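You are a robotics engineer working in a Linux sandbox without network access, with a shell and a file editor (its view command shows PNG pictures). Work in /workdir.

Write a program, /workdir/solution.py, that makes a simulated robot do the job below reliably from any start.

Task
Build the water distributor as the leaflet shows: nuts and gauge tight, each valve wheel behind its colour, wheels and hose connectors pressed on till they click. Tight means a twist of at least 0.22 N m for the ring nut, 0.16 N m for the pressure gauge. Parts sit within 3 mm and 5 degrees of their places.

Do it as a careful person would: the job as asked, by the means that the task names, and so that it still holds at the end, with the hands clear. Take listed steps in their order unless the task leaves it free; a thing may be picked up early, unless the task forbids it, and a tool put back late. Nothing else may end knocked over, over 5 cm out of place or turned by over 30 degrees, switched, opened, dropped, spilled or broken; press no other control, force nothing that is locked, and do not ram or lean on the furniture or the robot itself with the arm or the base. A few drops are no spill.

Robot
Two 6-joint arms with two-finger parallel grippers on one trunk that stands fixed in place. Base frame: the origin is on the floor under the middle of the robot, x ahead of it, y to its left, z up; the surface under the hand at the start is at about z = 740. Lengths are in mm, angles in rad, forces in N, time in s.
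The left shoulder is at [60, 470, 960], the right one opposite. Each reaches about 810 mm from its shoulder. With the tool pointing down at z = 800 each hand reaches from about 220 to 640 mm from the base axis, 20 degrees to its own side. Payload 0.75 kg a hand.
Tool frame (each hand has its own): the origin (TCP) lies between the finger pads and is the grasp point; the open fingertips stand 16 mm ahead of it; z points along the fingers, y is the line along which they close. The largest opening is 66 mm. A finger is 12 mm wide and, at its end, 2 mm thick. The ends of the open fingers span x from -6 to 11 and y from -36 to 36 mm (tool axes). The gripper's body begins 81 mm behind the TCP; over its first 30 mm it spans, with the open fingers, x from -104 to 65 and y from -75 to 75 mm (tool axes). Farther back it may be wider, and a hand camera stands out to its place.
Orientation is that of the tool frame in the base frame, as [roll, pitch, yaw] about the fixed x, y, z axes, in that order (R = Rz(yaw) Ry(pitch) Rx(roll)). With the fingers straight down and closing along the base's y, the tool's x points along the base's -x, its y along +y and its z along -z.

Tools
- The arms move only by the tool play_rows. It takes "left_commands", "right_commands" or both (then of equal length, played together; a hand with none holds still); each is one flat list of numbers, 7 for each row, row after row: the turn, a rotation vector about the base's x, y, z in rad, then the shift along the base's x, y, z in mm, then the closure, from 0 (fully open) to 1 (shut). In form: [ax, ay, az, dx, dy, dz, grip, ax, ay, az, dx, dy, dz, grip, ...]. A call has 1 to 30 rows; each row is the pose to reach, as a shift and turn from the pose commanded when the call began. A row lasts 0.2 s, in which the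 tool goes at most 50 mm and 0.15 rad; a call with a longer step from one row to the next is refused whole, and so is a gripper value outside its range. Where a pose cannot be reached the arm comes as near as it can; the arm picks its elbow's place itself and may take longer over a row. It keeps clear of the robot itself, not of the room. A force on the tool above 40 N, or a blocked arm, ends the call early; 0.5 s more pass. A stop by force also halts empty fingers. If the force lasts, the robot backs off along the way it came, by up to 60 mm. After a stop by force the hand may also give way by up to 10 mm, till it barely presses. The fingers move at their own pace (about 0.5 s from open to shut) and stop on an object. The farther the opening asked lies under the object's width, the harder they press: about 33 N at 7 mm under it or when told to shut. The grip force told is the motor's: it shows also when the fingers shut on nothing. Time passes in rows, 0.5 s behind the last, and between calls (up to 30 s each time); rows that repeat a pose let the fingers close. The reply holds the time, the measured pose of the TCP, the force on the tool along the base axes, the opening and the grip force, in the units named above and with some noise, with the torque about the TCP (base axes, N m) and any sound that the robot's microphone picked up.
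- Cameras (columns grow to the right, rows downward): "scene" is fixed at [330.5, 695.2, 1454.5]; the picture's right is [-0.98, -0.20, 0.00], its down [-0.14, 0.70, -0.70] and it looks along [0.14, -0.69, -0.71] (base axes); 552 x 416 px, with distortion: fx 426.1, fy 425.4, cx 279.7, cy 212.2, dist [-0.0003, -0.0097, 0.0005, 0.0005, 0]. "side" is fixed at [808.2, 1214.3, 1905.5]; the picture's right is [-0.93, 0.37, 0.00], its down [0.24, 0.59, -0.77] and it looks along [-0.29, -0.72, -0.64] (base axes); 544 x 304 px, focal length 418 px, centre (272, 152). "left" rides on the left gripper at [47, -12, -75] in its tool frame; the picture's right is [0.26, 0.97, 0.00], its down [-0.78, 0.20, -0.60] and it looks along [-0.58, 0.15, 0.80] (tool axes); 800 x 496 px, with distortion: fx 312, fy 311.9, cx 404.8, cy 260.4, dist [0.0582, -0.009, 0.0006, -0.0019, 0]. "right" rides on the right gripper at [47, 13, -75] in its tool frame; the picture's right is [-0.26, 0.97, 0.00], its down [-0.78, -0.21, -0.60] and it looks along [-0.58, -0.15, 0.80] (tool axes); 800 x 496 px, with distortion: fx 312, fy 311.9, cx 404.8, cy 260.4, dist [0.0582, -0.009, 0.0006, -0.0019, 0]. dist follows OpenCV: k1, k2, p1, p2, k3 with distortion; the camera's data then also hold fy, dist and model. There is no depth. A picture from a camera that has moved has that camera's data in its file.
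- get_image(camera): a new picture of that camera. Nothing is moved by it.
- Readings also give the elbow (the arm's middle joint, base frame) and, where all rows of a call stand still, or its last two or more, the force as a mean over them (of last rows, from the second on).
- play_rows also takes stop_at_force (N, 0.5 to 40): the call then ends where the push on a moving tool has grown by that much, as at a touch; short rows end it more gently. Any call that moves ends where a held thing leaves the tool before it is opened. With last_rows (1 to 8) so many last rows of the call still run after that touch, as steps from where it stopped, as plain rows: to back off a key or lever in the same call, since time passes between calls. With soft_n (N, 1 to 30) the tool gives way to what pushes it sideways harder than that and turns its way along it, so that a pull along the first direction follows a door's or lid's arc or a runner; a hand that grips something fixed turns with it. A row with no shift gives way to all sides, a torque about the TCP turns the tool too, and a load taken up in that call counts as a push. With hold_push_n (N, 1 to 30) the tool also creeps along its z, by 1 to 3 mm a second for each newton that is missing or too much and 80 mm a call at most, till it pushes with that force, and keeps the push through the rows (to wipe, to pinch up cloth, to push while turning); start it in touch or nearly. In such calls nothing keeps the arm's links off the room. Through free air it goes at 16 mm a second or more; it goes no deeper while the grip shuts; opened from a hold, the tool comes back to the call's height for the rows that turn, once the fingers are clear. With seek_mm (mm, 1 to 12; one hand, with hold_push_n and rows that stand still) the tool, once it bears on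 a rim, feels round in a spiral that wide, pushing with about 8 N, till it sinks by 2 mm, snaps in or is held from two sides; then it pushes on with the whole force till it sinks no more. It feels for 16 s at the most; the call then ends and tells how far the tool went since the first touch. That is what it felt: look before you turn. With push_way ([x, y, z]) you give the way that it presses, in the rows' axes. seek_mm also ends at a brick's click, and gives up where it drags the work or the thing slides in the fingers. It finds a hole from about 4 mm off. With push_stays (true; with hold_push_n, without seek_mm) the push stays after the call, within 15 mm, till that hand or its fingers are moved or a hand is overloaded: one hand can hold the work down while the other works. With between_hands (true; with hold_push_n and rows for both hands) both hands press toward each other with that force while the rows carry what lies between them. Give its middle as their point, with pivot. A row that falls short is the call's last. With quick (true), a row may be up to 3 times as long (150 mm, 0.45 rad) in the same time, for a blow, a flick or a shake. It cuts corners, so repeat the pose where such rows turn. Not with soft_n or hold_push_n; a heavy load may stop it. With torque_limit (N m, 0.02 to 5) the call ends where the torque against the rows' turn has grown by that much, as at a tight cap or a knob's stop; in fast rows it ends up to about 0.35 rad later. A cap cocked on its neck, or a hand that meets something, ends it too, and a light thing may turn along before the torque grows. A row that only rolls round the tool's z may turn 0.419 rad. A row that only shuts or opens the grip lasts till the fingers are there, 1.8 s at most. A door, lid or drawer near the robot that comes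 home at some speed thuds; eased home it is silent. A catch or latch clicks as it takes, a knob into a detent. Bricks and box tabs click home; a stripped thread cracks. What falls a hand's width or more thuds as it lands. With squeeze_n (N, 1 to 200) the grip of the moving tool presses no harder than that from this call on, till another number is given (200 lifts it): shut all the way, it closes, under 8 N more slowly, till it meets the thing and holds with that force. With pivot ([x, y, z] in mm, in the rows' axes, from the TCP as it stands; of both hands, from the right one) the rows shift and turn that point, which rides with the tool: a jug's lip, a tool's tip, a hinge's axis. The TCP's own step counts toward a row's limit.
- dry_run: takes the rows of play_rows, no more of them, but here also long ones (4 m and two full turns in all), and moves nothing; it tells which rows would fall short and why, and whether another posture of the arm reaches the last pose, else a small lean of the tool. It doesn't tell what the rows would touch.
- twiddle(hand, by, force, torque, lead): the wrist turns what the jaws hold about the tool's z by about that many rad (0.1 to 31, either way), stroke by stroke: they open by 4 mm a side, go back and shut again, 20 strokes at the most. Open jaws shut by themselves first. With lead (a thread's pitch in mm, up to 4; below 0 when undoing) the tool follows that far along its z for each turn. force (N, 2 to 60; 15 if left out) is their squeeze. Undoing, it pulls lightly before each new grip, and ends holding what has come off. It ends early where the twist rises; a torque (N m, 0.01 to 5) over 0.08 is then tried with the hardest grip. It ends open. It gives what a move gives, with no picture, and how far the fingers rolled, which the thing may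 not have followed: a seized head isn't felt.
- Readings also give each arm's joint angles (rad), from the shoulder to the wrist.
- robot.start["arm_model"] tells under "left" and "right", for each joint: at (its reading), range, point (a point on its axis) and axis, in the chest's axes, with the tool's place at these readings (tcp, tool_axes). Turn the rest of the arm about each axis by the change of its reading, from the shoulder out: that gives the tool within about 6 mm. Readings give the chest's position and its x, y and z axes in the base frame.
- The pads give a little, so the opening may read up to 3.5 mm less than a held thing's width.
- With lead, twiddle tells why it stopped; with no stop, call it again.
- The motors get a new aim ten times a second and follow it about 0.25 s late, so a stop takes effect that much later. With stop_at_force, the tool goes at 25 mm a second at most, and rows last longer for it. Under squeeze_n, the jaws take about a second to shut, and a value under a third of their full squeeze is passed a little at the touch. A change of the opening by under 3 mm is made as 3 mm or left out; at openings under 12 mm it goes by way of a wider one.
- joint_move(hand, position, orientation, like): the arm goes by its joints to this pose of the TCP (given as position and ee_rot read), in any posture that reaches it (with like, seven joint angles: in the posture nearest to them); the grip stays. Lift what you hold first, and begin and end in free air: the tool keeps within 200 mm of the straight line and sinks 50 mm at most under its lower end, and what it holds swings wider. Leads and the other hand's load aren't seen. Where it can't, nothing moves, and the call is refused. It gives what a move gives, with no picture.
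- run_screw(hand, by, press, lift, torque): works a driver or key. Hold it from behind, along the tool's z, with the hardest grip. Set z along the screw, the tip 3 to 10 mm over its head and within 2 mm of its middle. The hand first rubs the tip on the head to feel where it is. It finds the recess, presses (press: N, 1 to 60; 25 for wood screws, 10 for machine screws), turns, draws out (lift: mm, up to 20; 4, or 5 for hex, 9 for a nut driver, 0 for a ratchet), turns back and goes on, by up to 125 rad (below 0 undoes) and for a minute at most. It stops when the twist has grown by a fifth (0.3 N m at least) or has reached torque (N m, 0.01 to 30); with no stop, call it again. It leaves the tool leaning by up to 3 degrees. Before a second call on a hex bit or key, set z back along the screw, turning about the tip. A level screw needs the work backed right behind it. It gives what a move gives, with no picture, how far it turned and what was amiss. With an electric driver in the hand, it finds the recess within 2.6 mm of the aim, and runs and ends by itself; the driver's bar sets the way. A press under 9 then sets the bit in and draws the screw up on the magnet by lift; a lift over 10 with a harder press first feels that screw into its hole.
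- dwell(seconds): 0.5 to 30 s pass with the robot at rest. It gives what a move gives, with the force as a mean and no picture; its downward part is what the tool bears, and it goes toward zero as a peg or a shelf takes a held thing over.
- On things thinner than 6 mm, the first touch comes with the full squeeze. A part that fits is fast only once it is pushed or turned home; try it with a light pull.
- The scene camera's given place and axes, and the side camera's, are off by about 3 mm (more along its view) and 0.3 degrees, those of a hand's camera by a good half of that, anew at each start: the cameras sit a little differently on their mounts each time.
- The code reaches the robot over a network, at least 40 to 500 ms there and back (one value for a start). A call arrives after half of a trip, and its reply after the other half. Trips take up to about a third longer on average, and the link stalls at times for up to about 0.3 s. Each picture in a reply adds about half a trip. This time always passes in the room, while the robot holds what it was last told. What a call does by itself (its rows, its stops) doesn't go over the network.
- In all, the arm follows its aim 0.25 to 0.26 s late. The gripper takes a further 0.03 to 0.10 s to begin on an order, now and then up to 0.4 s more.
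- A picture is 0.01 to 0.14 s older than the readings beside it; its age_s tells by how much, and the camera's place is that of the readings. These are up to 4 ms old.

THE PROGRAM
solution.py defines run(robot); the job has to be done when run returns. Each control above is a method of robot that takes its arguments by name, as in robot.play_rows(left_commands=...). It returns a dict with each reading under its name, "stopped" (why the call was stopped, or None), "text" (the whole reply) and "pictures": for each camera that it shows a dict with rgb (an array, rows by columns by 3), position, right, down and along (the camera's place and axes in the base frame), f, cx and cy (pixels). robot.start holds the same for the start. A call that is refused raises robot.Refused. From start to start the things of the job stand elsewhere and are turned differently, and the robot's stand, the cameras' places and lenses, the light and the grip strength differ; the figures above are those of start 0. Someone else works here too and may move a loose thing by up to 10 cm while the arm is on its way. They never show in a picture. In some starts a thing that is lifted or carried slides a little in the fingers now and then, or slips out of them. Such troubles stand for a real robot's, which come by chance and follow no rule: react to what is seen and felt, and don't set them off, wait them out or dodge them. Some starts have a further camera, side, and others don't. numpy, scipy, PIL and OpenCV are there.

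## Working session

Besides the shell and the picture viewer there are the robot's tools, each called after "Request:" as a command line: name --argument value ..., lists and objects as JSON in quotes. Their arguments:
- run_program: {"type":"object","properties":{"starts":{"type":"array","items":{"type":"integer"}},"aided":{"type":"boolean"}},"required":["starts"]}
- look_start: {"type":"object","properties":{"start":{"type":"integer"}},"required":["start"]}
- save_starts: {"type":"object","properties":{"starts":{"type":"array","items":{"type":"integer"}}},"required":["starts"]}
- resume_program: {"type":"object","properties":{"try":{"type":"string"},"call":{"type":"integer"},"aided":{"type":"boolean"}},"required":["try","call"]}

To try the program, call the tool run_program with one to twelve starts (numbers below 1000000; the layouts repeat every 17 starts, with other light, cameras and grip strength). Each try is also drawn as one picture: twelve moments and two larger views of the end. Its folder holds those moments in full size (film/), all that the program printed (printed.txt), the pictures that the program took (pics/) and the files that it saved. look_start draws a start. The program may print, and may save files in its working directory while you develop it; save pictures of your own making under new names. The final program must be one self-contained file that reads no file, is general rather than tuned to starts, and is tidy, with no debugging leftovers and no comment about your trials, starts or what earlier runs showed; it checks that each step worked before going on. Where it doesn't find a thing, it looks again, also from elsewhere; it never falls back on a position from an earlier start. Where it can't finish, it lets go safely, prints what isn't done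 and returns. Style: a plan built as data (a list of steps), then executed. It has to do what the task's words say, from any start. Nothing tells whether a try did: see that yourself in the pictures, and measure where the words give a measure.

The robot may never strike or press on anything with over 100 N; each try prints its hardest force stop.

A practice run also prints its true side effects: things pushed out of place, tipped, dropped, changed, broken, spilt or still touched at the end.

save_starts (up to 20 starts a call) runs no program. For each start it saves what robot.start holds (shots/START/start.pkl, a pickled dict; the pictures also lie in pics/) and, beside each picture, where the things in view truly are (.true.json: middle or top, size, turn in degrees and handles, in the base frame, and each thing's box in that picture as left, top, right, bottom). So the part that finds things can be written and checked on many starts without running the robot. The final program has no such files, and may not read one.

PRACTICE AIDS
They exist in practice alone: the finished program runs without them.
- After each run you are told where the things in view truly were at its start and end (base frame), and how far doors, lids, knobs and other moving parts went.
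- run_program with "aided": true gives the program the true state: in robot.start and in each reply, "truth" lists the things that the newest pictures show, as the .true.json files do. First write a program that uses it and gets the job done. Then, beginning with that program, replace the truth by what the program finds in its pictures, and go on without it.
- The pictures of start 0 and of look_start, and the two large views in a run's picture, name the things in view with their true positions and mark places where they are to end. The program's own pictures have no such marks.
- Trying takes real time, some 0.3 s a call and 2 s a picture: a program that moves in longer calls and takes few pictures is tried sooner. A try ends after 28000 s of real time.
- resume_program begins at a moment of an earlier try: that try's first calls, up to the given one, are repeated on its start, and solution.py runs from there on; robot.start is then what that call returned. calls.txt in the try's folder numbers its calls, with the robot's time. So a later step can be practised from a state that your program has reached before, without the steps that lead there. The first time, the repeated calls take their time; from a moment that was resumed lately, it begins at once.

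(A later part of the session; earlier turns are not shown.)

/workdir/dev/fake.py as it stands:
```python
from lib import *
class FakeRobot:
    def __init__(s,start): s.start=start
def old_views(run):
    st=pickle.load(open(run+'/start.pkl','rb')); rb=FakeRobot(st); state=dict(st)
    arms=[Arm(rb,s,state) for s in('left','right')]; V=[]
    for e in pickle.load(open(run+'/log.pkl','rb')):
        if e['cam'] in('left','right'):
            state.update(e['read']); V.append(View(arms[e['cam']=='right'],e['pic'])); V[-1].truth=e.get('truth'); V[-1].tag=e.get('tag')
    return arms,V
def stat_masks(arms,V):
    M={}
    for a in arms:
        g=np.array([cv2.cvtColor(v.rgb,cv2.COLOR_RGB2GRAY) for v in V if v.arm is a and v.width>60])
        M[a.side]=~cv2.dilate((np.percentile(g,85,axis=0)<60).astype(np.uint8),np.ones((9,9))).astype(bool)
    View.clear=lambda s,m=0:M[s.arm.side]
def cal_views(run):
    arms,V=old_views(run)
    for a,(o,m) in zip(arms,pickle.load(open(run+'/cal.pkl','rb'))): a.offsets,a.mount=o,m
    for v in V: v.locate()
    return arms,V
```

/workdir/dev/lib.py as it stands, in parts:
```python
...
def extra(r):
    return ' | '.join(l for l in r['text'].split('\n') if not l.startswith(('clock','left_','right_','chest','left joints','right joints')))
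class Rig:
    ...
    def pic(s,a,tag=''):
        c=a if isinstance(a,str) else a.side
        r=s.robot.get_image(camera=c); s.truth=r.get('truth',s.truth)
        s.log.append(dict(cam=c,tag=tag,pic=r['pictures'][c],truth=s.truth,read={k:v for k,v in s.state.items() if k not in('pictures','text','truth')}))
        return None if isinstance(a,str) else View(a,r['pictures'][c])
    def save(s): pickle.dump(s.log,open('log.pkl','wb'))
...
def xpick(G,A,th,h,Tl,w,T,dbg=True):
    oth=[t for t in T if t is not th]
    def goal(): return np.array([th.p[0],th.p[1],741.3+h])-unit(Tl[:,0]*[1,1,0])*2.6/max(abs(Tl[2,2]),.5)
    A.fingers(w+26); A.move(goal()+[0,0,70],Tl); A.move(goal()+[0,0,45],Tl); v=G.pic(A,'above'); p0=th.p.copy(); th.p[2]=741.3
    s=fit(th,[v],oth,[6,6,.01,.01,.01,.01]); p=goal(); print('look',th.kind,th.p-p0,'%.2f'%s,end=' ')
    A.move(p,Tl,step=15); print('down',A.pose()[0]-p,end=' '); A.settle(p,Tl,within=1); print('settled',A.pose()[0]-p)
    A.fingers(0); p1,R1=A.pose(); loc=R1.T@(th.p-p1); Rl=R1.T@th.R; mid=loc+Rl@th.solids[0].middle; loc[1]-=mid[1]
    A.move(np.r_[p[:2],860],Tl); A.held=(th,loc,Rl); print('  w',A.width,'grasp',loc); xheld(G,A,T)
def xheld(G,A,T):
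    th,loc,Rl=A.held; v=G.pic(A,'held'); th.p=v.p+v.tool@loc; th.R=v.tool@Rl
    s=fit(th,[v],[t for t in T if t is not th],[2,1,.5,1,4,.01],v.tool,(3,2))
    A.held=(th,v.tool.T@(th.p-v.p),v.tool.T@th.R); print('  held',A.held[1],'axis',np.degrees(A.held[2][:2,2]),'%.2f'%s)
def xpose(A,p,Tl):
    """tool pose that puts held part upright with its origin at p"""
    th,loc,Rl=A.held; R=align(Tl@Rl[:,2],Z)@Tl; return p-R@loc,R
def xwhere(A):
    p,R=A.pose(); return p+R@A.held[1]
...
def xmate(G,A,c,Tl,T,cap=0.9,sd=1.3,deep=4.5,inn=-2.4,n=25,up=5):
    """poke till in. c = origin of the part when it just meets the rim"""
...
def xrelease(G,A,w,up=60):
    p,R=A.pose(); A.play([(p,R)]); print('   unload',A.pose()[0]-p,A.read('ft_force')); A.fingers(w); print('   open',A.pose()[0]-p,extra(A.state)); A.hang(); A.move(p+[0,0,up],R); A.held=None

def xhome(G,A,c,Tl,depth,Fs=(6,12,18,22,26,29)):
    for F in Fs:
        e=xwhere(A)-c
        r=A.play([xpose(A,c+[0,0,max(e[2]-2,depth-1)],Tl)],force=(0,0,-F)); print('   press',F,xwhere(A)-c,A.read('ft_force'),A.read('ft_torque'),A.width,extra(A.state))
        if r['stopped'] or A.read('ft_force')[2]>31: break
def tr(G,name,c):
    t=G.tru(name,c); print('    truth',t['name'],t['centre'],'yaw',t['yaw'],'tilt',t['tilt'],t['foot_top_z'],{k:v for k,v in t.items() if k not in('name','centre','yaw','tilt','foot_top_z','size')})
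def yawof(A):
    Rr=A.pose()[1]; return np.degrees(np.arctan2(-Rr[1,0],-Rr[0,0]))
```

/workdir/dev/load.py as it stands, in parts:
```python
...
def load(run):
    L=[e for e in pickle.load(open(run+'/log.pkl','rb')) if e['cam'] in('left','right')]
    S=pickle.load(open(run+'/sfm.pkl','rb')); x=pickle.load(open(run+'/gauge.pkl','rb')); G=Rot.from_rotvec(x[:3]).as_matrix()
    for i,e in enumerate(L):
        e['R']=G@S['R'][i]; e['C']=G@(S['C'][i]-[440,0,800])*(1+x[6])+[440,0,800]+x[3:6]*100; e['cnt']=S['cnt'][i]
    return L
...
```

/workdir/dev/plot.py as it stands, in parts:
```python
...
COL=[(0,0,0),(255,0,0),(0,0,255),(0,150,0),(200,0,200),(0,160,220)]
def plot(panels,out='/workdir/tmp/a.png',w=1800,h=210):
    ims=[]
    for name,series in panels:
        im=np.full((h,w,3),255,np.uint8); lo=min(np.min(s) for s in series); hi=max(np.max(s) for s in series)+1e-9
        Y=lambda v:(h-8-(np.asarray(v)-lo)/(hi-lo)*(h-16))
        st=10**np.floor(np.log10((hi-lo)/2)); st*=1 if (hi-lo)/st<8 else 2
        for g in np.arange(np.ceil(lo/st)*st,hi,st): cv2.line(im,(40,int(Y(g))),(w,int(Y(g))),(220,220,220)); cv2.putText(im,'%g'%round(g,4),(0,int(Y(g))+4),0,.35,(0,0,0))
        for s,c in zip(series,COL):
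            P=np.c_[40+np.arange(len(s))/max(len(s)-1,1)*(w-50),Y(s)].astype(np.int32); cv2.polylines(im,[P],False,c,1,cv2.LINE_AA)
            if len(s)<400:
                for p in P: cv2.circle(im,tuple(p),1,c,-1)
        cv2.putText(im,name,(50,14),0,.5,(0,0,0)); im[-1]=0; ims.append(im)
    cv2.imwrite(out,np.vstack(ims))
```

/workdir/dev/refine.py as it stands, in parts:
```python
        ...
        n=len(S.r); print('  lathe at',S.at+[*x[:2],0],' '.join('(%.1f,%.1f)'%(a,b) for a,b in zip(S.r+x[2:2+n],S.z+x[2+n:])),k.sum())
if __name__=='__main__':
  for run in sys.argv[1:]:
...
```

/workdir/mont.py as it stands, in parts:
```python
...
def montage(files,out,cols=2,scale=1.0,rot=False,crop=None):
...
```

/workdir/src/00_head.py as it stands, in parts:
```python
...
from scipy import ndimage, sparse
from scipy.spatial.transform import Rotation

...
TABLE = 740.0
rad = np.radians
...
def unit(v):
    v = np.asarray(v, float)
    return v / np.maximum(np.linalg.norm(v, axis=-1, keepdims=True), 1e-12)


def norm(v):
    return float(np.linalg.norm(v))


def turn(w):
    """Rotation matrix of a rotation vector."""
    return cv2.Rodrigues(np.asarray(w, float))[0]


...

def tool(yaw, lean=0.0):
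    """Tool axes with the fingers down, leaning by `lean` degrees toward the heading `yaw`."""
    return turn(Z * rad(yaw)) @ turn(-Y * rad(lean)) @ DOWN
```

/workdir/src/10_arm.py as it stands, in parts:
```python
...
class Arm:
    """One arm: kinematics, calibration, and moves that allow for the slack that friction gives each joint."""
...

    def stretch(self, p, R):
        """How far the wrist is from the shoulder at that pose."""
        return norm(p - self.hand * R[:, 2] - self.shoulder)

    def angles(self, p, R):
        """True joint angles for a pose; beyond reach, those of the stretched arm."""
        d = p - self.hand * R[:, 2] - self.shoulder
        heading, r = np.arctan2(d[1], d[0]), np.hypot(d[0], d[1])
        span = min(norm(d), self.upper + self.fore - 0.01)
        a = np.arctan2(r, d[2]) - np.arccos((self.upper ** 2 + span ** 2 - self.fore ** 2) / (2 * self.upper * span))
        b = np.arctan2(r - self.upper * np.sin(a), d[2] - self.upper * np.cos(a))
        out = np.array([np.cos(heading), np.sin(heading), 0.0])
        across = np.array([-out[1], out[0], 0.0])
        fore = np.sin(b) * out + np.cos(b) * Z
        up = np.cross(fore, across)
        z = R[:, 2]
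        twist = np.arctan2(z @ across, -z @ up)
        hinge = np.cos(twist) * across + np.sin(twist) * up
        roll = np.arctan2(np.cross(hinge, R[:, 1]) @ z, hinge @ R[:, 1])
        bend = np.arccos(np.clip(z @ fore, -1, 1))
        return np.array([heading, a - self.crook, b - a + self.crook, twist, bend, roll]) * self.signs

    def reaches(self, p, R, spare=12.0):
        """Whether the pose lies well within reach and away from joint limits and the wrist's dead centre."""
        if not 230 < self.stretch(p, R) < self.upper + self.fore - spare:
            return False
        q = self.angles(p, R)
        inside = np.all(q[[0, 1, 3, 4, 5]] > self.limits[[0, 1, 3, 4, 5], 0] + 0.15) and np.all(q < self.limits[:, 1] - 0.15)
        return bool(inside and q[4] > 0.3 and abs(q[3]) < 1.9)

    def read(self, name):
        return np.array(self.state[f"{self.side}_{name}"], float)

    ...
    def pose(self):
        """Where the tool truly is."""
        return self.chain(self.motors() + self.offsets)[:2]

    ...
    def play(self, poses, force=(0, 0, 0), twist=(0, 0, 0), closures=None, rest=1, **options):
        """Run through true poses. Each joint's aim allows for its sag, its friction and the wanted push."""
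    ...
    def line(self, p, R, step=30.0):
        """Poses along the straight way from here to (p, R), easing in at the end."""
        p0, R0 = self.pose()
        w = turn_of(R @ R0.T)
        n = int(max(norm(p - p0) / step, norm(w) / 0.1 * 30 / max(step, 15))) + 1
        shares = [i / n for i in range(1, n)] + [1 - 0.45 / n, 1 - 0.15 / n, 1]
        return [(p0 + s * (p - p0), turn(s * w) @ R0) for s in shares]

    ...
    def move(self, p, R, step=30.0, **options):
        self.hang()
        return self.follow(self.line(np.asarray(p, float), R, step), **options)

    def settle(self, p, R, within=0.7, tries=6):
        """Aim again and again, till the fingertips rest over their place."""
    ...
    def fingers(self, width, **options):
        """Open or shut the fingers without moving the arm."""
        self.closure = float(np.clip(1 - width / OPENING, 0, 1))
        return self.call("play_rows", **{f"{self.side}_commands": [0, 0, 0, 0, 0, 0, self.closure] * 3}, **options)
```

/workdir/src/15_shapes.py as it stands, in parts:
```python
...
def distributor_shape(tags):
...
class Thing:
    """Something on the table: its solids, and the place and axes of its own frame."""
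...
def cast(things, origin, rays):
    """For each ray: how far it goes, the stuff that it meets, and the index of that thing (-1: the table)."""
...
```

```bash
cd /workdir
cat > solution.py <<'E'
import sys; sys.path.insert(0,'/workdir/dev')
from lib import *
def run(robot):
    G=Rig(robot,'/workdir/runs/004_start5/cal.pkl','026_start5'); L,R=G.arms
    T=G.T; D=T[0]; c=D.at(STUD); T[9].p=c-[0,0,8]; T[9].R=np.eye(3); Tl=tool(-20)
    xrelease(G,L,56,70)
    th=T[10]; xpick(G,L,th,20,Tl,33,T)
    c=D.at(SOCKETS[0])+[0,0,27]; L.move(*xpose(L,c+[0,0,40],Tl)); xheld(G,L,T)
    e=xmate(G,L,c,Tl,T,cap=1.2,deep=6,inn=-2.6,n=15)
    if e is not None:
        xheld(G,L,T); tr(G,'red',c)
        xhome(G,L,c+np.r_[e[:2]*.5,0],Tl,-10,Fs=(3,6,9,12,15,18,22,26,29)); xheld(G,L,T); tr(G,'red',c)
    xrelease(G,L,50,70); G.pic(L); tr(G,'red',c)
    L.move([330,330,950],Tl)
    Tl=tool(20); th=T[15]; xpick(G,R,th,30,Tl,32,T)
    c=D.at(NIPPLES[3]); R.move(*xpose(R,c+[0,0,50],Tl)); xheld(G,R,T)
    e=xmate(G,R,c,Tl,T,cap=1.2,deep=6,inn=-2.6,n=15)
    if e is not None:
        xheld(G,R,T); tr(G,'conn',c)
        for z in (-8,-12,-16):
            R.play([xpose(R,c+[0,0,z],Tl)]); print('  conn',z,xwhere(R)-c,R.read('ft_force'),extra(R.state),G.state['clock'])
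        xhome(G,R,c+np.r_[e[:2]*.5,0],Tl,-22,Fs=(3,6,9,12,15,18,22,26,29)); xheld(G,R,T); tr(G,'conn',c)
    xrelease(G,R,50,70); G.pic(R); tr(G,'conn',c)
    G.save()
E
```

```text
(no output)
```

Request:
resume_program --try "026_start5" --call 247 --aided true

```text
start 5: the program ran to its end; ended at 619 s after 67 calls; force stops 0; side effects: none; picture: runs/027_start5/film.png
truly, at the start (base frame, mm): water distributor middle [444.0, 48.0, 767.0], turned -91.0 degrees; valve insert middle [429.0, 484.0, 761.0], turned 47.0 degrees; valve insert middle [567.0, 24.0, 761.0], turned 123.0 degrees; valve insert middle [265.0, 235.0, 761.0], turned 138.0 degrees; valve insert middle [427.0, 263.0, 761.0], turned 41.0 degrees; ring nut middle [313.0, 19.0, 747.0], turned 46.0 degrees; ring nut middle [296.0, -45.0, 747.0], turned -83.0 degrees; ring nut middle [399.0, -173.0, 747.0], turned -109.0 degrees; ring nut middle [305.0, -141.0, 747.0], turned -57.0 degrees; pressure gauge middle [298.0, 315.0, 755.0], turned -59.0 degrees; red valve wheel middle [500.0, 386.0, 749.0], turned -59.0 degrees; blue valve wheel middle [373.0, 304.0, 749.0], turned 6.0 degrees; yellow valve wheel middle [519.0, 287.0, 749.0], turned -117.0 degrees; white valve wheel middle [309.0, 389.0, 749.0], turned -74.0 degrees; hose connector middle [550.0, -69.0, 762.0], turned -85.0 degrees; hose connector middle [361.0, -295.0, 762.0], turned -74.0 degrees
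truly, at the end (base frame, mm): water distributor middle [444.0, 48.0, 767.0], turned -91.0 degrees; valve insert middle [429.0, 484.0, 761.0], turned 47.0 degrees; valve insert middle [567.0, 24.0, 761.0], turned 123.0 degrees; valve insert middle [265.0, 235.0, 761.0], turned 138.0 degrees; ring nut middle [479.0, 114.0, 792.0], turned 36.0 degrees; ring nut middle [296.0, -45.0, 747.0], turned -83.0 degrees; ring nut middle [399.0, -173.0, 747.0], turned -109.0 degrees; ring nut middle [305.0, -141.0, 747.0], turned -57.0 degrees; pressure gauge middle [481.0, 180.0, 793.0], turned -59.0 degrees; red valve wheel middle [479.0, 114.0, 820.0], turned -63.0 degrees; blue valve wheel middle [373.0, 304.0, 749.0], turned 6.0 degrees; yellow valve wheel middle [519.0, 287.0, 749.0], turned -117.0 degrees; white valve wheel middle [309.0, 389.0, 749.0], turned -74.0 degrees; hose connector middle [550.0, -69.0, 762.0], turned -85.0 degrees; hose connector middle [421.0, -83.0, 792.0], turned -74.0 degrees; hose connector middle [599.0, -158.0, 762.0], turned -92.0 degrees
```

```bash
cd /workdir && cat $(ls -d runs/*/ | tail -1)out.txt; tail -3 $(ls -d runs/*/ | tail -1)calls.txt
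```

```text
resume at 510.9 509.8
   unload [-0.13 -0.   -0.02] [-0.1  0.5 -0.3]
   open [-0.5  -0.24 -0.  ] 
look red wheel [-0.08 -0.09 -0.05] 0.99 down [-3.49  0.76 -3.24] settled [ 0.28 -0.39  0.82]
  w 32.5 grasp [ 3.01  0.02 20.82]
  held [ 2.42  0.46 20.91] axis [ 0.16 -0.27] 1.00
  held [ 2.44  0.35 20.8 ] axis [ 0.4  -0.37] 1.00
   poke 0 [0. 0.] [-0.52  0.28 -9.26] [ 0.5 -0.2  1.5] 
  held [ 2.64  0.18 20.72] axis [ 0.87 -0.4 ] 1.00
    truth red valve wheel [479.0, 114.0, 821.0] yaw -59.0 tilt 1 [812.0, 831.0] {}
   press 3 [-0.13 -0.54 -9.57] [-5.4  4.3  8. ] [0.09 0.02 0.03] 32.5 
   press 6 [-0.16 -0.5  -9.76] [-6.6  6.6 11.3] [-0.09  0.07  0.  ] 32.5 
   press 9 [-0.01 -0.52 -9.85] [ 2.1 -2.2 13.1] [ 0.06  0.16 -0.01] 32.5 
   press 12 [-0.01 -0.52 -9.85] [ 1.8 -1.9 15.5] [0.06 0.21 0.03] 32.5 
   press 15 [ 0.01 -0.54 -9.97] [ 0.5 -0.3 17.8] [ 0.    0.21 -0.05] 32.5 
   press 18 [ -0.31  -0.06 -11.05] [ 0.1 -0.8 19.7] [0.1  0.15 0.04] 32.5 heard: snap
   press 22 [ -0.41  -0.17 -11.14] [-1.9  3.2 22.5] [0.1  0.1  0.04] 32.5 
   press 26 [ -0.58  -0.15 -14.2 ] [ 2.  -1.6 24.1] [0.21 0.15 0.1 ] 32.2 
   press 29 [ -0.56  -0.23 -14.2 ] [ 4.4 -2.8 22.4] [0.11 0.04 0.02] 32.2 
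  held [ 1.35  0.17 19.92] axis [ 2.19 -0.37] 0.82
    truth red valve wheel [479.0, 114.0, 820.0] yaw -63.0 tilt 0 [811.0, 829.0] {}
   unload [-0.12  0.1   0.18] [ 4.8 -3.2  3.2]
   open [ 0.65 -0.81 -0.13] 
    truth red valve wheel [479.0, 114.0, 820.0] yaw -63.0 tilt 0 [811.0, 829.0] {}
look connector [-0.86 -0.07 -0.31] 0.91 down [-0.6   0.19 -0.82] settled [-0.6   0.19 -0.82]
  w 30.7 grasp [ 1.93 -0.02 29.07]
  held [ 1.58 -0.09 29.06] axis [0.72 0.29] 0.91
  held [ 1.43  0.13 28.95] axis [0.38 0.26] 0.84
   poke 0 [0. 0.] [ 1.07  0.14 -6.31] [0.8 0.5 2. ] 
  held [ 2.18 -0.16 28.97] axis [-0.31  0.23] 0.69
    truth hose connector [422.0, -83.0, 807.0] yaw -74.0 tilt 0 [785.0, 830.0] {}
  conn -8 [-0.17 -0.11 -8.33] [ 5.5  5.9 -1.8]  596.7
  conn -12 [-0.18  0.13 -9.3 ] [-5.3 -7.   5.3]  598.1
  conn -16 [ -0.15   0.05 -12.53] [-4.8 -5.4  6.6]  599.5
   press 3 [ -0.46  -0.05 -13.83] [-4.2 -4.5  5.9] [-0.16  0.15 -0.05] 30.7 
   press 6 [ -0.65   0.05 -15.19] [-4.3 -4.4 10.4] [-0.15  0.16  0.01] 30.7 
   press 9 [ -0.36  -0.28 -16.34] [-3.4 -4.7 15.4] [-0.07  0.06  0.01] 30.7 
   press 12 [ -0.38  -0.1  -17.21] [-2.2 -2.6 19.5] [-0.19  0.14 -0.02] 30.7 
   press 15 [ -0.5   -0.12 -21.03] [-3.9 -4.9 20. ] [-0.04  0.   -0.02] 30.7 heard: snap
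   press 18 [ -0.42  -0.08 -21.11] [ 0.4  1.5 20.8] [-0.18  0.13 -0.03] 30.7 
   press 22 [  0.05   0.06 -25.18] [-5.9 -5.5 24.7] [0.07 0.03 0.04] 30.7 
   press 26 [  0.03  -0.01 -25.21] [ 3.7  4.6 20. ] [-0.15  0.02  0.08] 30.7 
   press 29 [  0.23  -0.1  -25.7 ] [ 3.3  3.7 23.6] [-0.09 -0.03  0.03] 30.7 
  held [ 1.62 -0.05 28.79] axis [-2.62  0.65] 0.48
    truth hose connector [421.0, -83.0, 792.0] yaw -74.0 tilt 0 [770.0, 815.0] {}
   unload [-0.18  0.21 -0.02] [-0.3  1.   2.8]
   open [0.5  1.13 0.1 ] 
    truth hose connector [421.0, -83.0, 792.0] yaw -74.0 tilt 0 [770.0, 815.0] {}
312 615.6 s play_rows
313 617.8 s play_rows
314 618.2 s get_image
```

```bash
cd /workdir
cat > solution.py <<'E'
import sys; sys.path.insert(0,'/workdir/dev')
from lib import *
def run(robot):
    G=Rig(robot,'/workdir/runs/004_start5/cal.pkl','027_start5'); L,R=G.arms
    T=G.T; D=T[0]
    R.move([330,-300,950],tool(20))
    Tl=tool(-20); c=D.at([-2,-20.7,48])
    L.fingers(34); L.move(c+[0,0,120],Tl); L.move(c+[0,0,30],Tl); L.move(c,Tl,step=12); L.settle(c,Tl,within=1); L.fingers(0); print(L.width)
    for k in range(1,9):
        L.play([(c+[-3*k,10*k-5,0],Tl),(c+[-3*k,10*k,0],Tl)]); print(L.pose()[0]-c,L.read('ft_force'),L.read('ft_torque'),yawof(L),extra(L.state))
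    xrelease(G,L,40,100); G.pic(L); tr(G,'distrib',c)
    G.save()
E
```

```text
(no output)
```

Request:
resume_program --try "027_start5" --call 314 --aided true

```text
start 5: the program ran to its end; ended at 660 s after 20 calls; force stops 0; side effects: none; picture: runs/028_start5/film.png
truly, at the start (base frame, mm): water distributor middle [444.0, 48.0, 767.0], turned -91.0 degrees; valve insert middle [429.0, 484.0, 761.0], turned 47.0 degrees; valve insert middle [567.0, 24.0, 761.0], turned 123.0 degrees; valve insert middle [265.0, 235.0, 761.0], turned 138.0 degrees; valve insert middle [427.0, 263.0, 761.0], turned 41.0 degrees; ring nut middle [313.0, 19.0, 747.0], turned 46.0 degrees; ring nut middle [296.0, -45.0, 747.0], turned -83.0 degrees; ring nut middle [399.0, -173.0, 747.0], turned -109.0 degrees; ring nut middle [305.0, -141.0, 747.0], turned -57.0 degrees; pressure gauge middle [298.0, 315.0, 755.0], turned -59.0 degrees; red valve wheel middle [500.0, 386.0, 749.0], turned -59.0 degrees; blue valve wheel middle [373.0, 304.0, 749.0], turned 6.0 degrees; yellow valve wheel middle [519.0, 287.0, 749.0], turned -117.0 degrees; white valve wheel middle [309.0, 389.0, 749.0], turned -74.0 degrees; hose connector middle [550.0, -69.0, 762.0], turned -85.0 degrees; hose connector middle [361.0, -295.0, 762.0], turned -74.0 degrees
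truly, at the end (base frame, mm): water distributor middle [414.0, 97.0, 767.0], turned -99.0 degrees; valve insert middle [429.0, 484.0, 761.0], turned 47.0 degrees; valve insert middle [567.0, 24.0, 761.0], turned 123.0 degrees; valve insert middle [265.0, 235.0, 761.0], turned 138.0 degrees; ring nut middle [458.0, 157.0, 792.0], turned 29.0 degrees; ring nut middle [296.0, -45.0, 747.0], turned -83.0 degrees; ring nut middle [399.0, -173.0, 747.0], turned -109.0 degrees; ring nut middle [305.0, -141.0, 747.0], turned -57.0 degrees; pressure gauge middle [468.0, 223.0, 793.0], turned -66.0 degrees; red valve wheel middle [457.0, 157.0, 820.0], turned -70.0 degrees; blue valve wheel middle [373.0, 304.0, 749.0], turned 6.0 degrees; yellow valve wheel middle [519.0, 287.0, 749.0], turned -117.0 degrees; white valve wheel middle [309.0, 389.0, 749.0], turned -74.0 degrees; hose connector middle [550.0, -69.0, 762.0], turned -85.0 degrees; hose connector middle [375.0, -30.0, 792.0], turned -81.0 degrees; hose connector middle [599.0, -158.0, 762.0], turned -92.0 degrees
```

```bash
cd /workdir && cat $(ls -d runs/*/ | tail -1)out.txt
```

```text
resume at 618.2 617.8
15.2
[-3.38  2.74 -1.29] [ 12.  -18.2  -9. ] [ 0.26 -0.07  0.02] -20.494008475700895 
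[-8.45  9.55 -1.4 ] [ 12.7 -19.4  -8. ] [ 0.24 -0.04  0.11] -20.98804222031192 
[-14.21  17.85  -1.16] [ 11.6 -19.   -8.7] [ 0.3  -0.04  0.02] -21.380162175726458 
[-19.14  25.22  -0.82] [ 10.6 -18.9  -7.9] [ 0.33 -0.02  0.04] -21.583641780042164 
[-23.88  32.96  -0.9 ] [  9.6 -18.7  -9.3] [ 0.07 -0.06  0.02] -21.85179720141229 
[-28.95  42.61  -0.73] [  8.3 -18.1  -9.1] [ 0.27 -0.03  0.06] -21.873549583746556 
[-33.31  49.94  -0.37] [  6.7 -18.6  -7.9] [0.15 0.02 0.  ] -22.22831128229543 
[-22.35  81.74   0.25] [ 1.9 -0.6 -0.1] [0.04 0.03 0.01] -19.93946502972773 stopped in row 3 (left hand): the held thing left the tool; the commanded pose is now the measured one
   unload [ 0.5  -0.29  1.48] [-0.1  0.5 -3.7]
   open [1.17 0.14 2.29] 
    truth water distributor [414.0, 97.0, 767.0] yaw -99.0 tilt 0 [740.0, 794.0] {}
```

```bash
cd /workdir
cat > dev/layouts.py <<'E'
import sys; sys.path.insert(0,'/workdir/dev')
from lib import *
import json
def truth_of(s):
    T=[]
    for n in range(s,25,17):
      for f in glob.glob(f'/workdir/shots/{n}/pics/*.true.json'):
        d=json.load(open(f)); d=d if isinstance(d,list) else d.get('things',d)
        for t in d:
            if not any(t['name']==u['name'] and norm(np.array(t['centre'])-u['centre'])<5 for u in T): T.append(t)
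    return T
if __name__=='__main__':
    ims=[]
    for s in range(17):
        im=np.full((270,480,3),255,np.uint8); k=.45
        P=lambda p:(int(240-p[1]*k),int(270-(p[0]-180)*k))
        for sy in(470,-470):
            for r in(594,680): cv2.circle(im,P((60,sy)),int(r*k),(210,210,210),1)
        for t in truth_of(s):
            c=np.array(t['centre']); n=t['name']
            if 'distrib' in n:
                R=turn(Z*rad(t['yaw'])); cv2.polylines(im,[np.array([P(c+R@[a,b,0]) for a,b in((-172,-61),(176,-61),(176,61),(-172,61))])],True,(0,120,0),1)
                for q in SOCKETS+[STUD]+NIPPLES: cv2.circle(im,P(c+R@q),3,(0,120,0),-1)
                cv2.rectangle(im,P(c+[-155,50,0]),P(c+[-115,220,0]),(100,170,220),1); cv2.line(im,P(c+[150,-220,0]),P(c+[150,220,0]),(0,0,0)); cv2.line(im,P(c+[-235,-420,0]),P(c+[-235,420,0]),(150,150,150))
            else:
                col=(0,160,230) if 'insert' in n else (0,0,0) if 'nut' in n else (0,200,0) if 'conn' in n else (200,0,200) if 'gauge' in n else (255,0,0)
                cv2.circle(im,P(c),int(t['size'][1]/2*k+1),col,-1 if t['tilt']<5 else 1)
        cv2.putText(im,str(s),(5,20),0,.7,(0,0,0),2); cv2.rectangle(im,(0,0),(479,269),(0,0,0)); ims.append(im)
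    sys.path.insert(0,'/workdir'); from mont import montage
    montage(ims,'/workdir/tmp/a.png',3)
E
python3 dev/layouts.py
```

```text
(no output)
```

View /workdir/tmp/a.png

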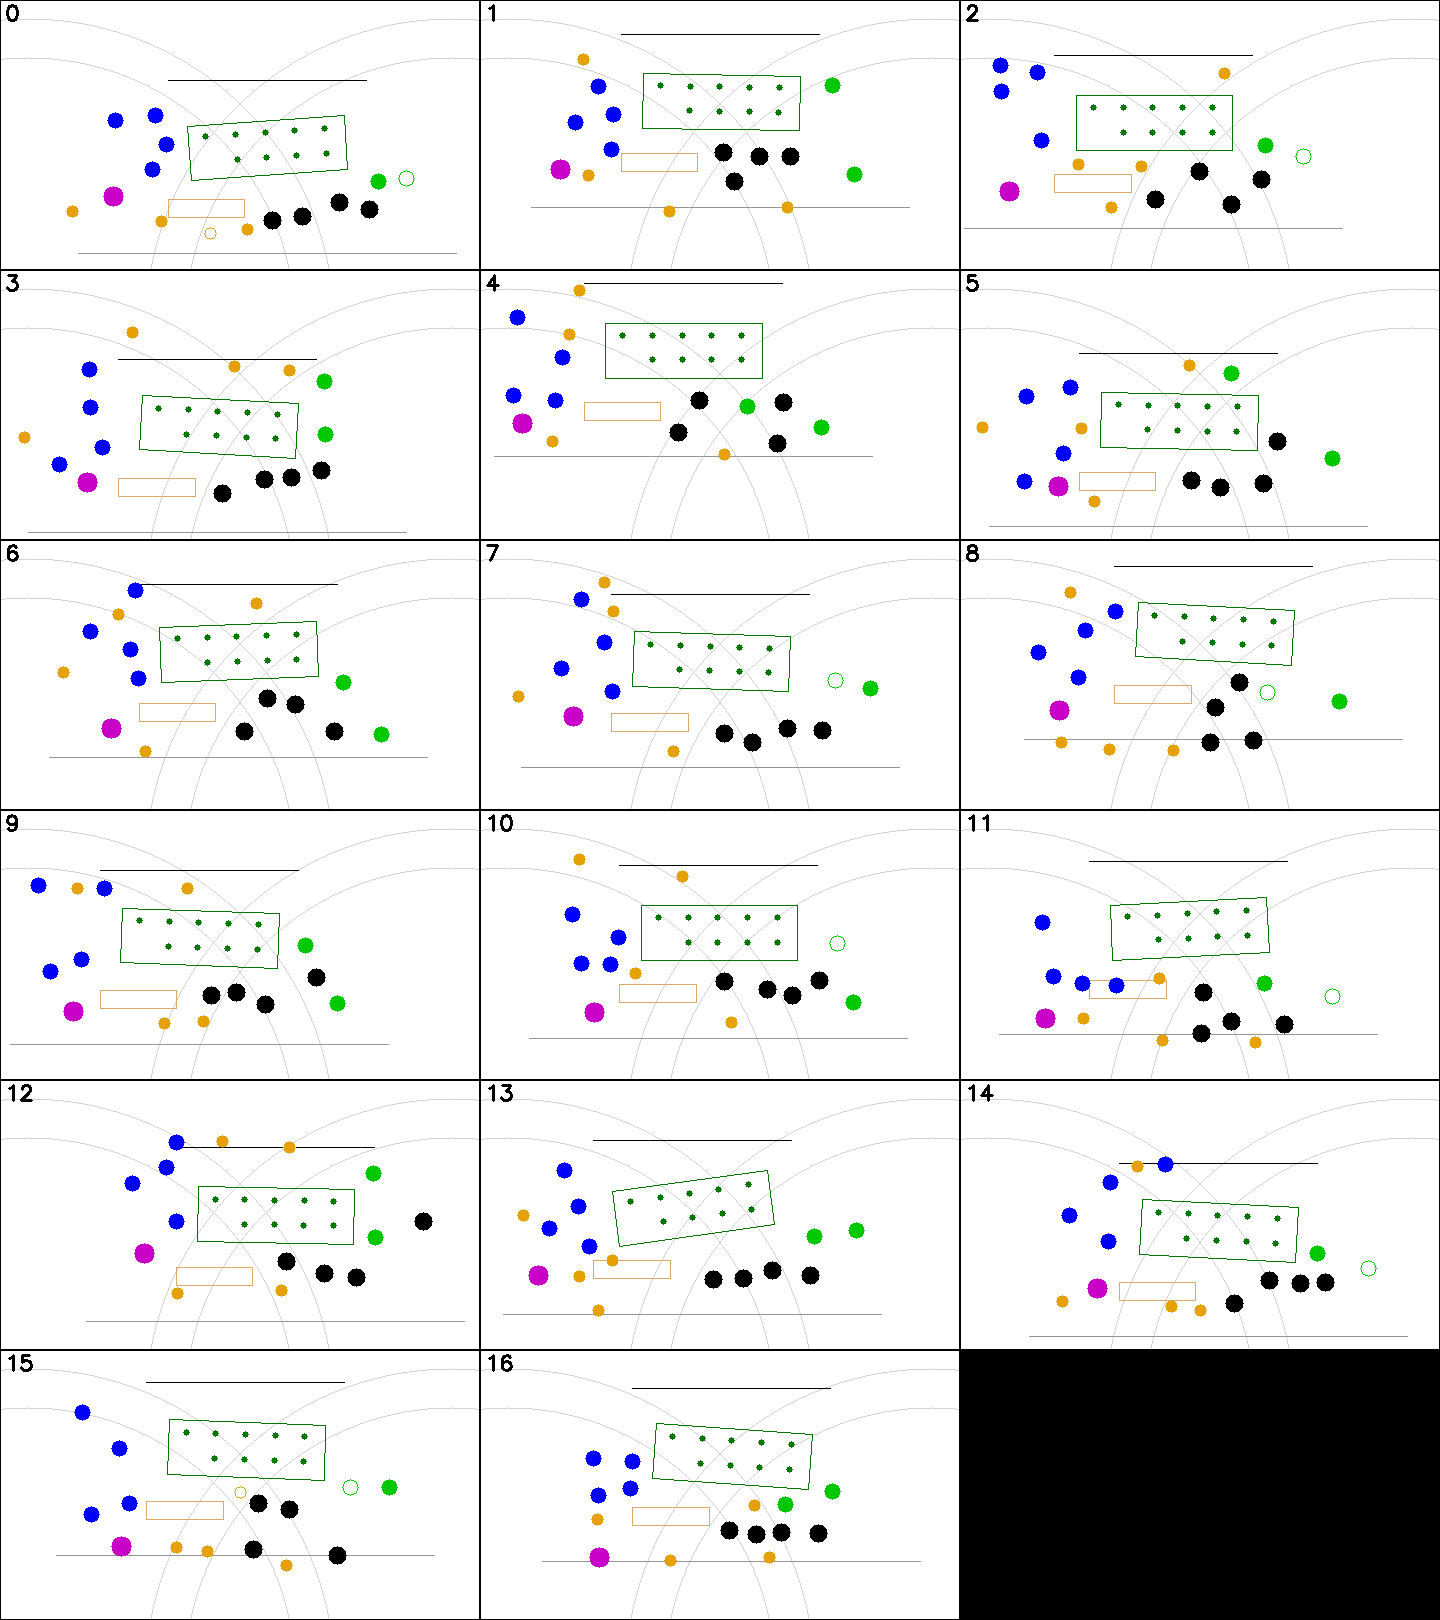

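```bash
cd /workdir
python3 - <<'E'
s=open('src/10_arm.py').read()
a=s.index('    def stretch(self'); b=s.index('    def read(self')
s=s[:a]+'''    def stretch(self, p, R):
        """How far the wrist is from the shoulder at these poses."""
        return np.linalg.norm(p - self.hand * R[..., 2] - self.shoulder, axis=-1)

    def angles(self, p, R):
        """True joint angles for poses; beyond reach, those of the stretched arm."""
        y, z = R[..., 1], R[..., 2]
        dx, dy, dz = np.moveaxis(p - self.hand * z - self.shoulder, -1, 0)
        heading, r = np.arctan2(dy, dx), np.hypot(dx, dy)
        span = np.clip(np.hypot(r, dz), 50, self.upper + self.fore - 0.01)
        a = np.arctan2(r, dz) - np.arccos((self.upper ** 2 + span ** 2 - self.fore ** 2) / (2 * self.upper * span))
        b = np.arctan2(r - self.upper * np.sin(a), dz - self.upper * np.cos(a))
        across = np.stack([-np.sin(heading), np.cos(heading), 0 * r], -1)
        fore = np.stack([np.sin(b) * np.cos(heading), np.sin(b) * np.sin(heading), np.cos(b)], -1)
        up = np.cross(fore, across)
        twist = np.arctan2(dot(z, across), -dot(z, up))
        hinge = np.cos(twist)[..., None] * across + np.sin(twist)[..., None] * up
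        roll = np.arctan2(dot(np.cross(hinge, y), z), dot(hinge, y))
        bend = np.arccos(np.clip(dot(z, fore), -1, 1))
        return np.stack([heading, a - self.crook, b - a + self.crook, twist, bend, roll], -1) * self.signs

    def strain(self, p, R):
        """0 for easy poses, rising to 1 at the edge of the reach, of a joint's range, or of the wrist's dead centre."""
        q, stretch = self.angles(p, R), self.stretch(p, R)
        room = np.minimum(q - self.limits[:, 0], self.limits[:, 1] - q)[..., [0, 1, 3, 4, 5]].min(-1)
        spare = self.upper + self.fore - stretch
        return np.max([(65 - spare) / 58, (300 - stretch) / 70, (0.4 - room) / 0.27, (0.6 - q[..., 4]) / 0.32,
                       (np.abs(q[..., 3]) - 1.5) / 0.6, 0 * spare], 0)

'''+s[b:]
open('src/10_arm.py','w').write(s)
s=open('src/00_head.py').read()
s=s.replace('''def turn(w):''','''def dot(a, b):
    return (a * b).sum(-1)


def turn(w):''')
a=s.index('def tool(')
s=s[:a]+'''def tool(heading, lean=0.0):
    """Tool axes with the fingers down, leaning by `lean` degrees toward `heading`. Takes arrays too."""
    heading, lean = np.broadcast_arrays(rad(heading), rad(lean))
    ahead = np.stack([np.cos(heading), np.sin(heading), 0 * lean], -1)
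    z = np.sin(lean)[..., None] * ahead - np.cos(lean)[..., None] * Z
    y = np.cross(Z, ahead)
    return np.stack([np.cross(y, z), y, z], -1)


'''
open('src/00_head.py','w').write(s)
E
cat > src/40_room.py <<'E'
# ---------------------------------------------------------------- room to move

CELL = 2.0
CORNER = np.array([130.0, -720.0])
CELLS = (390, 720)
RINGS = (0, 1, 2, 3, 5, 8)


def skin(corners, gap):
    """Points about `gap` apart on the surface of the convex hull of some corners."""
    points = []
    for a, b, c in corners[ConvexHull(corners).simplices]:
        n = int(max(norm(b - a), norm(c - a), norm(c - b)) / gap * 2) + 1
        points += [a + (i * (b - a) + j * (c - a)) / n for i in range(n + 1) for j in range(n + 1 - i)]
    points = np.vstack([corners, points])
    return points[np.union1d(np.unique(np.floor(points / gap), axis=0, return_index=True)[1], np.arange(len(corners)))]


def box(x, y, z):
    return np.array(list(itertools.product(x, y, z)), float)


FINGER = np.vstack([skin(BLADE, 8), skin(KNUCKLE, 10), skin(box((-3, 8), (0, 2.5), (4, 16)), 4)])
BODY = np.vstack([skin(box((-40, 20), (-77, 77), (-115, -72)), 14), skin(box((35, 65), (-34, 34), (-105, -78)), 10),
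                  skin(box((-120, -60), (-27, 27), (-148, -88)), 16), skin(box((-45, 45), (-45, 45), (-235, -115)), 32)])


def hand_points(*widths):
    """Points on the hand, in the tool's frame, with the fingers at these openings."""
    return np.vstack([BODY] + [(FINGER + [0, width / 2, 0]) * [1, side, 1] for width in widths for side in (1, -1)])


def cell_of(points):
    return tuple(np.clip(np.round((points[..., k] - CORNER[k]) / CELL).astype(int), 0, CELLS[k] - 1) for k in (0, 1))


def cell_places(rows, columns, z):
    return np.stack(np.broadcast_arrays(CORNER[0] + CELL * rows, CORNER[1] + CELL * columns, z), -1)


def footprint(thing):
    """The cells that a thing covers, and its height there."""
    key = thing.p.tobytes() + thing.R.tobytes()
    if thing.notes.get("footprint", [None])[0] != key:
        middles, sizes = np.array([thing.at(s.middle) for s in thing.solids]), np.array([[s.size] for s in thing.solids])
        low, high = cell_of((middles - sizes).min(0)), cell_of((middles + sizes).max(0))
        rows, columns = np.mgrid[low[0]:high[0] + 1, low[1]:high[1] + 1].reshape(2, -1)
        sky = thing.middle + [0.01, 0.01, 3e4]
        rays = unit(cell_places(rows, columns, TABLE) - sky)
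        far, _, index = cast([thing], sky, rays)
        met = index == 0
        thing.notes["footprint"] = key, (rows[met], columns[met]), sky[2] + far[met] * rays[met, 2]
    return thing.notes["footprint"][1:]


class Relief:
    """Height map of some things, which tells how much room points have."""

    def __init__(self, things):
        height = np.zeros(CELLS, np.float32)
        for thing in things:
            cells, tops = footprint(thing)
            height[cells] = np.maximum(height[cells], tops)
        self.rings = np.stack([cv2.dilate(height, cv2.getStructuringElement(cv2.MORPH_ELLIPSE, (2 * r + 1,) * 2)) for r in RINGS], -1)

    def room(self, points):
        """Distance of points from the things, up to 16 mm."""
        above = np.maximum(points[..., 2:].astype(np.float32) - self.rings[cell_of(points)], 0)
        return np.minimum(np.hypot(above, CELL * np.float32([0, 0.7, 1.5, 2.5, 4, 6.5])).min(-1), 16)

    def clearance(self, p, R, points):
        """For each pose: the least room of these points of the tool. Only the fingertips may come close to the table."""
        floor = TABLE - np.where(points[:, 2] > -15, 6, 0)
        least = []
        for i in range(0, len(p), 100):
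            places = p[i:i + 100, None] + points @ R[i:i + 100].transpose(0, 2, 1)
            least.append(np.minimum(self.room(places), places[..., 2] - floor).min(1))
        return np.concatenate(least) if least else np.zeros(0)


E
sed -i 's/^from scipy.spatial.transform import Rotation/from scipy.spatial import ConvexHull\nfrom scipy.spatial.transform import Rotation/' src/00_head.py
cat > dev/feas.py <<'E'
import sys; sys.path.insert(0,'/workdir/dev')
from layouts import *
from fake import FakeRobot
st=pickle.load(open('/workdir/shots/0/start.pkl','rb')); arms=[Arm(FakeRobot(st),s,dict(st)) for s in('left','right')]
print(len(hand_points(30)),np.degrees(arms[0].limits).T)
PAD=np.array([2.6,0,9])
for s in range(17):
    t=[t for t in truth_of(s) if 'distrib' in t['name']][0]; c=np.array(t['centre']); c[2]=740; c[0]-=float(sys.argv[1]) if len(sys.argv)>1 else 0
    D=Thing('distributor',c,turn(Z*rad(t['yaw'])),distributor_shape([RED,BLUE,YELLOW,WHITE]))
    ins=[Thing('insert',D.at(q)-[0,0,15],np.eye(3)) for q in SOCKETS]; nuts=[Thing('nut',D.at(q)-[0,0,10],np.eye(3)) for q in SOCKETS]
    out=''
    for k in range(4):
        rel=Relief([D]+ins[:k]+ins[k+1:]+nuts[:k]+nuts[k+1:]); g=D.at(SOCKETS[k])+[0,0,-10+11]; best=(0,)
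        A=min(arms,key=lambda a:norm(a.shoulder-g))
        for lean in range(0,60,3):
            H=np.arange(-180,180,2.); R=tool(H,lean); p=g-R@PAD; sn=A.strain(p,R); ok=sn<.93
            cl=np.zeros(len(H)); cl[ok]=rel.clearance(p[ok],R[ok],hand_points(35,45)); ok&=cl>3
            lab,n=ndimage.label(ok)
            for j in range(1,n+1):
                r=min((lab==j).sum()*2-2,120)
                if r>best[0]: best=(r,lean,H[lab==j][0])
        out+=' | %s d%3d %s'%(A.side[0],norm((A.shoulder-g)[:2]),'range %3d lean %2d from %4d'%best if best[0] else 'none'.ljust(27))
    print('%2d'%s,out)
E
time python3 dev/feas.py
```

```text
832 [[-175. -104.    2. -175. -105. -175.]
 [ 175.   70.  178.  175.  126.  175.]]
 0  | l d622 range   8 lean 57 from   -6 | r d593 range  14 lean 24 from   62 | r d553 range  10 lean  0 from -120 | r d518 range  22 lean  0 from  -98
 1  | l d664 range   4 lean 42 from  -62 | l d706 none                        | r d663 range   6 lean 33 from   62 | r d624 range   8 lean 48 from   68
 2  | l d566 range  16 lean  0 from -116 | l d603 range  10 lean 18 from  -76 | l d645 range   8 lean 39 from  -78 | r d654 range  12 lean 42 from   66
 3  | l d542 range  12 lean  3 from   86 | l d584 range  18 lean  0 from   80 | r d606 range  14 lean 24 from   60 | r d556 range  14 lean  0 from  104
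 4  | l d658 range  12 lean 36 from   -6 | l d692 range   4 lean 54 from   -4 | l d731 none                        | r d713 none                       
 5  | l d549 range  14 lean  0 from  104 | l d593 range  18 lean  3 from  -98 | r d616 range   6 lean 24 from  104 | r d568 range  22 lean  0 from -102
 6  | l d640 range   4 lean 45 from  -72 | l d685 range   4 lean 42 from  -74 | r d653 range   4 lean 24 from   64 | r d615 range  10 lean 27 from   86
 7  | l d618 range   8 lean 57 from   -2 | l d659 range   8 lean 57 from   -4 | r d643 range  18 lean 42 from   78 | r d599 range  12 lean 39 from   -8
 8  | l d700 range   4 lean 48 from  -54 | r d700 none                        | r d658 range   6 lean 27 from   62 | r d620 range   4 lean 42 from   66
 9  | l d565 range   8 lean  0 from -116 | l d602 range  10 lean 45 from   -6 | l d644 range  16 lean 24 from  -78 | r d633 range  12 lean 45 from   -6
10  | l d625 range  12 lean 42 from  -78 | l d669 range   8 lean 39 from  -78 | r d631 range  10 lean 18 from   66 | r d590 range  12 lean 42 from   66
11  | l d614 range  10 lean 42 from  -68 | l d659 range   8 lean 45 from  -90 | r d656 range   8 lean 24 from   60 | r d617 range   2 lean 18 from   76
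12  | r d646 range   6 lean 30 from   86 | r d600 range   8 lean 36 from   68 | r d558 range  18 lean  0 from  -96 | r d521 range  20 lean  0 from   62
13  | l d569 range  12 lean  0 from  106 | l d617 range   6 lean 27 from   -4 | l d668 range  10 lean 36 from  -70 | r d634 range   2 lean 45 from   74
14  | l d612 range  12 lean 45 from   -6 | r d600 range  10 lean 54 from   -6 | r d552 range  14 lean  9 from  -98 | r d508 range  14 lean  0 from  -96
15  | l d677 range   4 lean 48 from   -2 | r d702 none                        | r d659 range   8 lean 33 from   -4 | r d620 range  12 lean 39 from   -8
16  | l d677 range   6 lean 48 from  -74 | r d682 range   2 lean 45 from   74 | r d637 range  10 lean 42 from   -6 | r d597 range  12 lean  9 from   56
real	0m11.717s
user	0m11.636s
sys	0m0.104s
```

```bash
cd /workdir && python3 - <<'E'
s=open('src/40_room.py').read()
s=s.replace('''    """Height map of some things, which tells how much room points have."""

    def __init__(self, things):''','''    """Height map of some things, which tells how much room points have. What stands right at the place `bare` is left out."""

    def __init__(self, things, bare=None):''')
s=s.replace('''        self.rings = np.stack''','''        if bare is not None:
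            cv2.circle(height, [int(i) for i in cell_of(bare)[::-1]], 8, 0, -1)
        self.rings = np.stack''')
open('src/40_room.py','w').write(s)
E
sed -i 's/rel=Relief(\[D\]+ins\[:k\]+ins\[k+1:\]+nuts\[:k\]+nuts\[k+1:\])/rel=Relief([D]+ins[:k]+ins[k+1:]+nuts[:k]+nuts[k+1:],D.at(SOCKETS[k]))/' dev/feas.py; python3 dev/feas.py
```

```text
832 [[-175. -104.    2. -175. -105. -175.]
 [ 175.   70.  178.  175.  126.  175.]]
 0  | l d622 range 120 lean 27 from -108 | r d593 range 120 lean  6 from  -28 | r d553 range 120 lean  0 from -126 | r d518 range 120 lean  0 from -132
 1  | l d664 range  84 lean 39 from  -80 | l d706 range  16 lean 48 from  -34 | r d663 range  76 lean 33 from    0 | r d624 range 120 lean 30 from  -28
 2  | l d566 range 120 lean  0 from -180 | l d603 range 120 lean 12 from -100 | l d645 range 100 lean 33 from  -92 | r d654 range  96 lean 39 from   -6
 3  | l d542 range 120 lean  0 from -180 | l d584 range 120 lean  0 from -180 | r d606 range 120 lean 12 from  -12 | r d556 range 120 lean  0 from -122
 4  | l d658 range  90 lean 36 from  -74 | l d692 range  30 lean 42 from  -36 | l d731 none                        | r d713 range  24 lean 45 from   24
 5  | l d549 range 120 lean  0 from -180 | l d593 range 120 lean  6 from -118 | r d616 range 120 lean 21 from  -14 | r d568 range 120 lean  0 from -122
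 6  | l d640 range 108 lean 36 from  -92 | l d685 range  38 lean 33 from  -62 | r d653 range  86 lean 30 from   -4 | r d615 range 120 lean 21 from  -28
 7  | l d618 range 120 lean 24 from -100 | l d659 range  82 lean 33 from  -84 | r d643 range 102 lean 33 from  -10 | r d599 range 120 lean  9 from  -28
 8  | l d700 range  48 lean 45 from  -62 | r d700 range  16 lean 45 from   14 | r d658 range  76 lean 30 from   -4 | r d620 range 120 lean 24 from  -30
 9  | l d565 range 120 lean  0 from -180 | l d602 range 120 lean 12 from -104 | l d644 range 100 lean 33 from  -94 | r d633 range 114 lean 33 from  -14
10  | l d625 range 120 lean 30 from -100 | l d669 range  68 lean 33 from  -78 | r d631 range 116 lean 33 from  -18 | r d590 range 120 lean  3 from  -34
11  | l d614 range 120 lean 18 from  -98 | l d659 range  76 lean 30 from  -80 | r d656 range  86 lean 33 from   -2 | r d617 range 120 lean 21 from  -24
12  | r d646 range  94 lean 30 from   -2 | r d600 range 120 lean  9 from  -22 | r d558 range 120 lean  0 from -130 | r d521 range 120 lean  0 from -136
13  | l d569 range 120 lean  0 from -180 | l d617 range 120 lean 21 from -100 | l d668 range  60 lean 30 from  -74 | r d634 range 112 lean 33 from  -16
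14  | l d612 range 120 lean 18 from -108 | r d600 range 120 lean  9 from  -16 | r d552 range 120 lean  0 from -124 | r d508 range 120 lean  0 from -130
15  | l d677 range  74 lean 42 from  -74 | r d702 range  18 lean 48 from   14 | r d659 range  82 lean 33 from   -4 | r d620 range 120 lean 24 from  -28
16  | l d677 range  74 lean 42 from  -76 | r d682 range  44 lean 33 from   18 | r d637 range 108 lean 33 from  -18 | r d597 range 120 lean  6 from  -30
```

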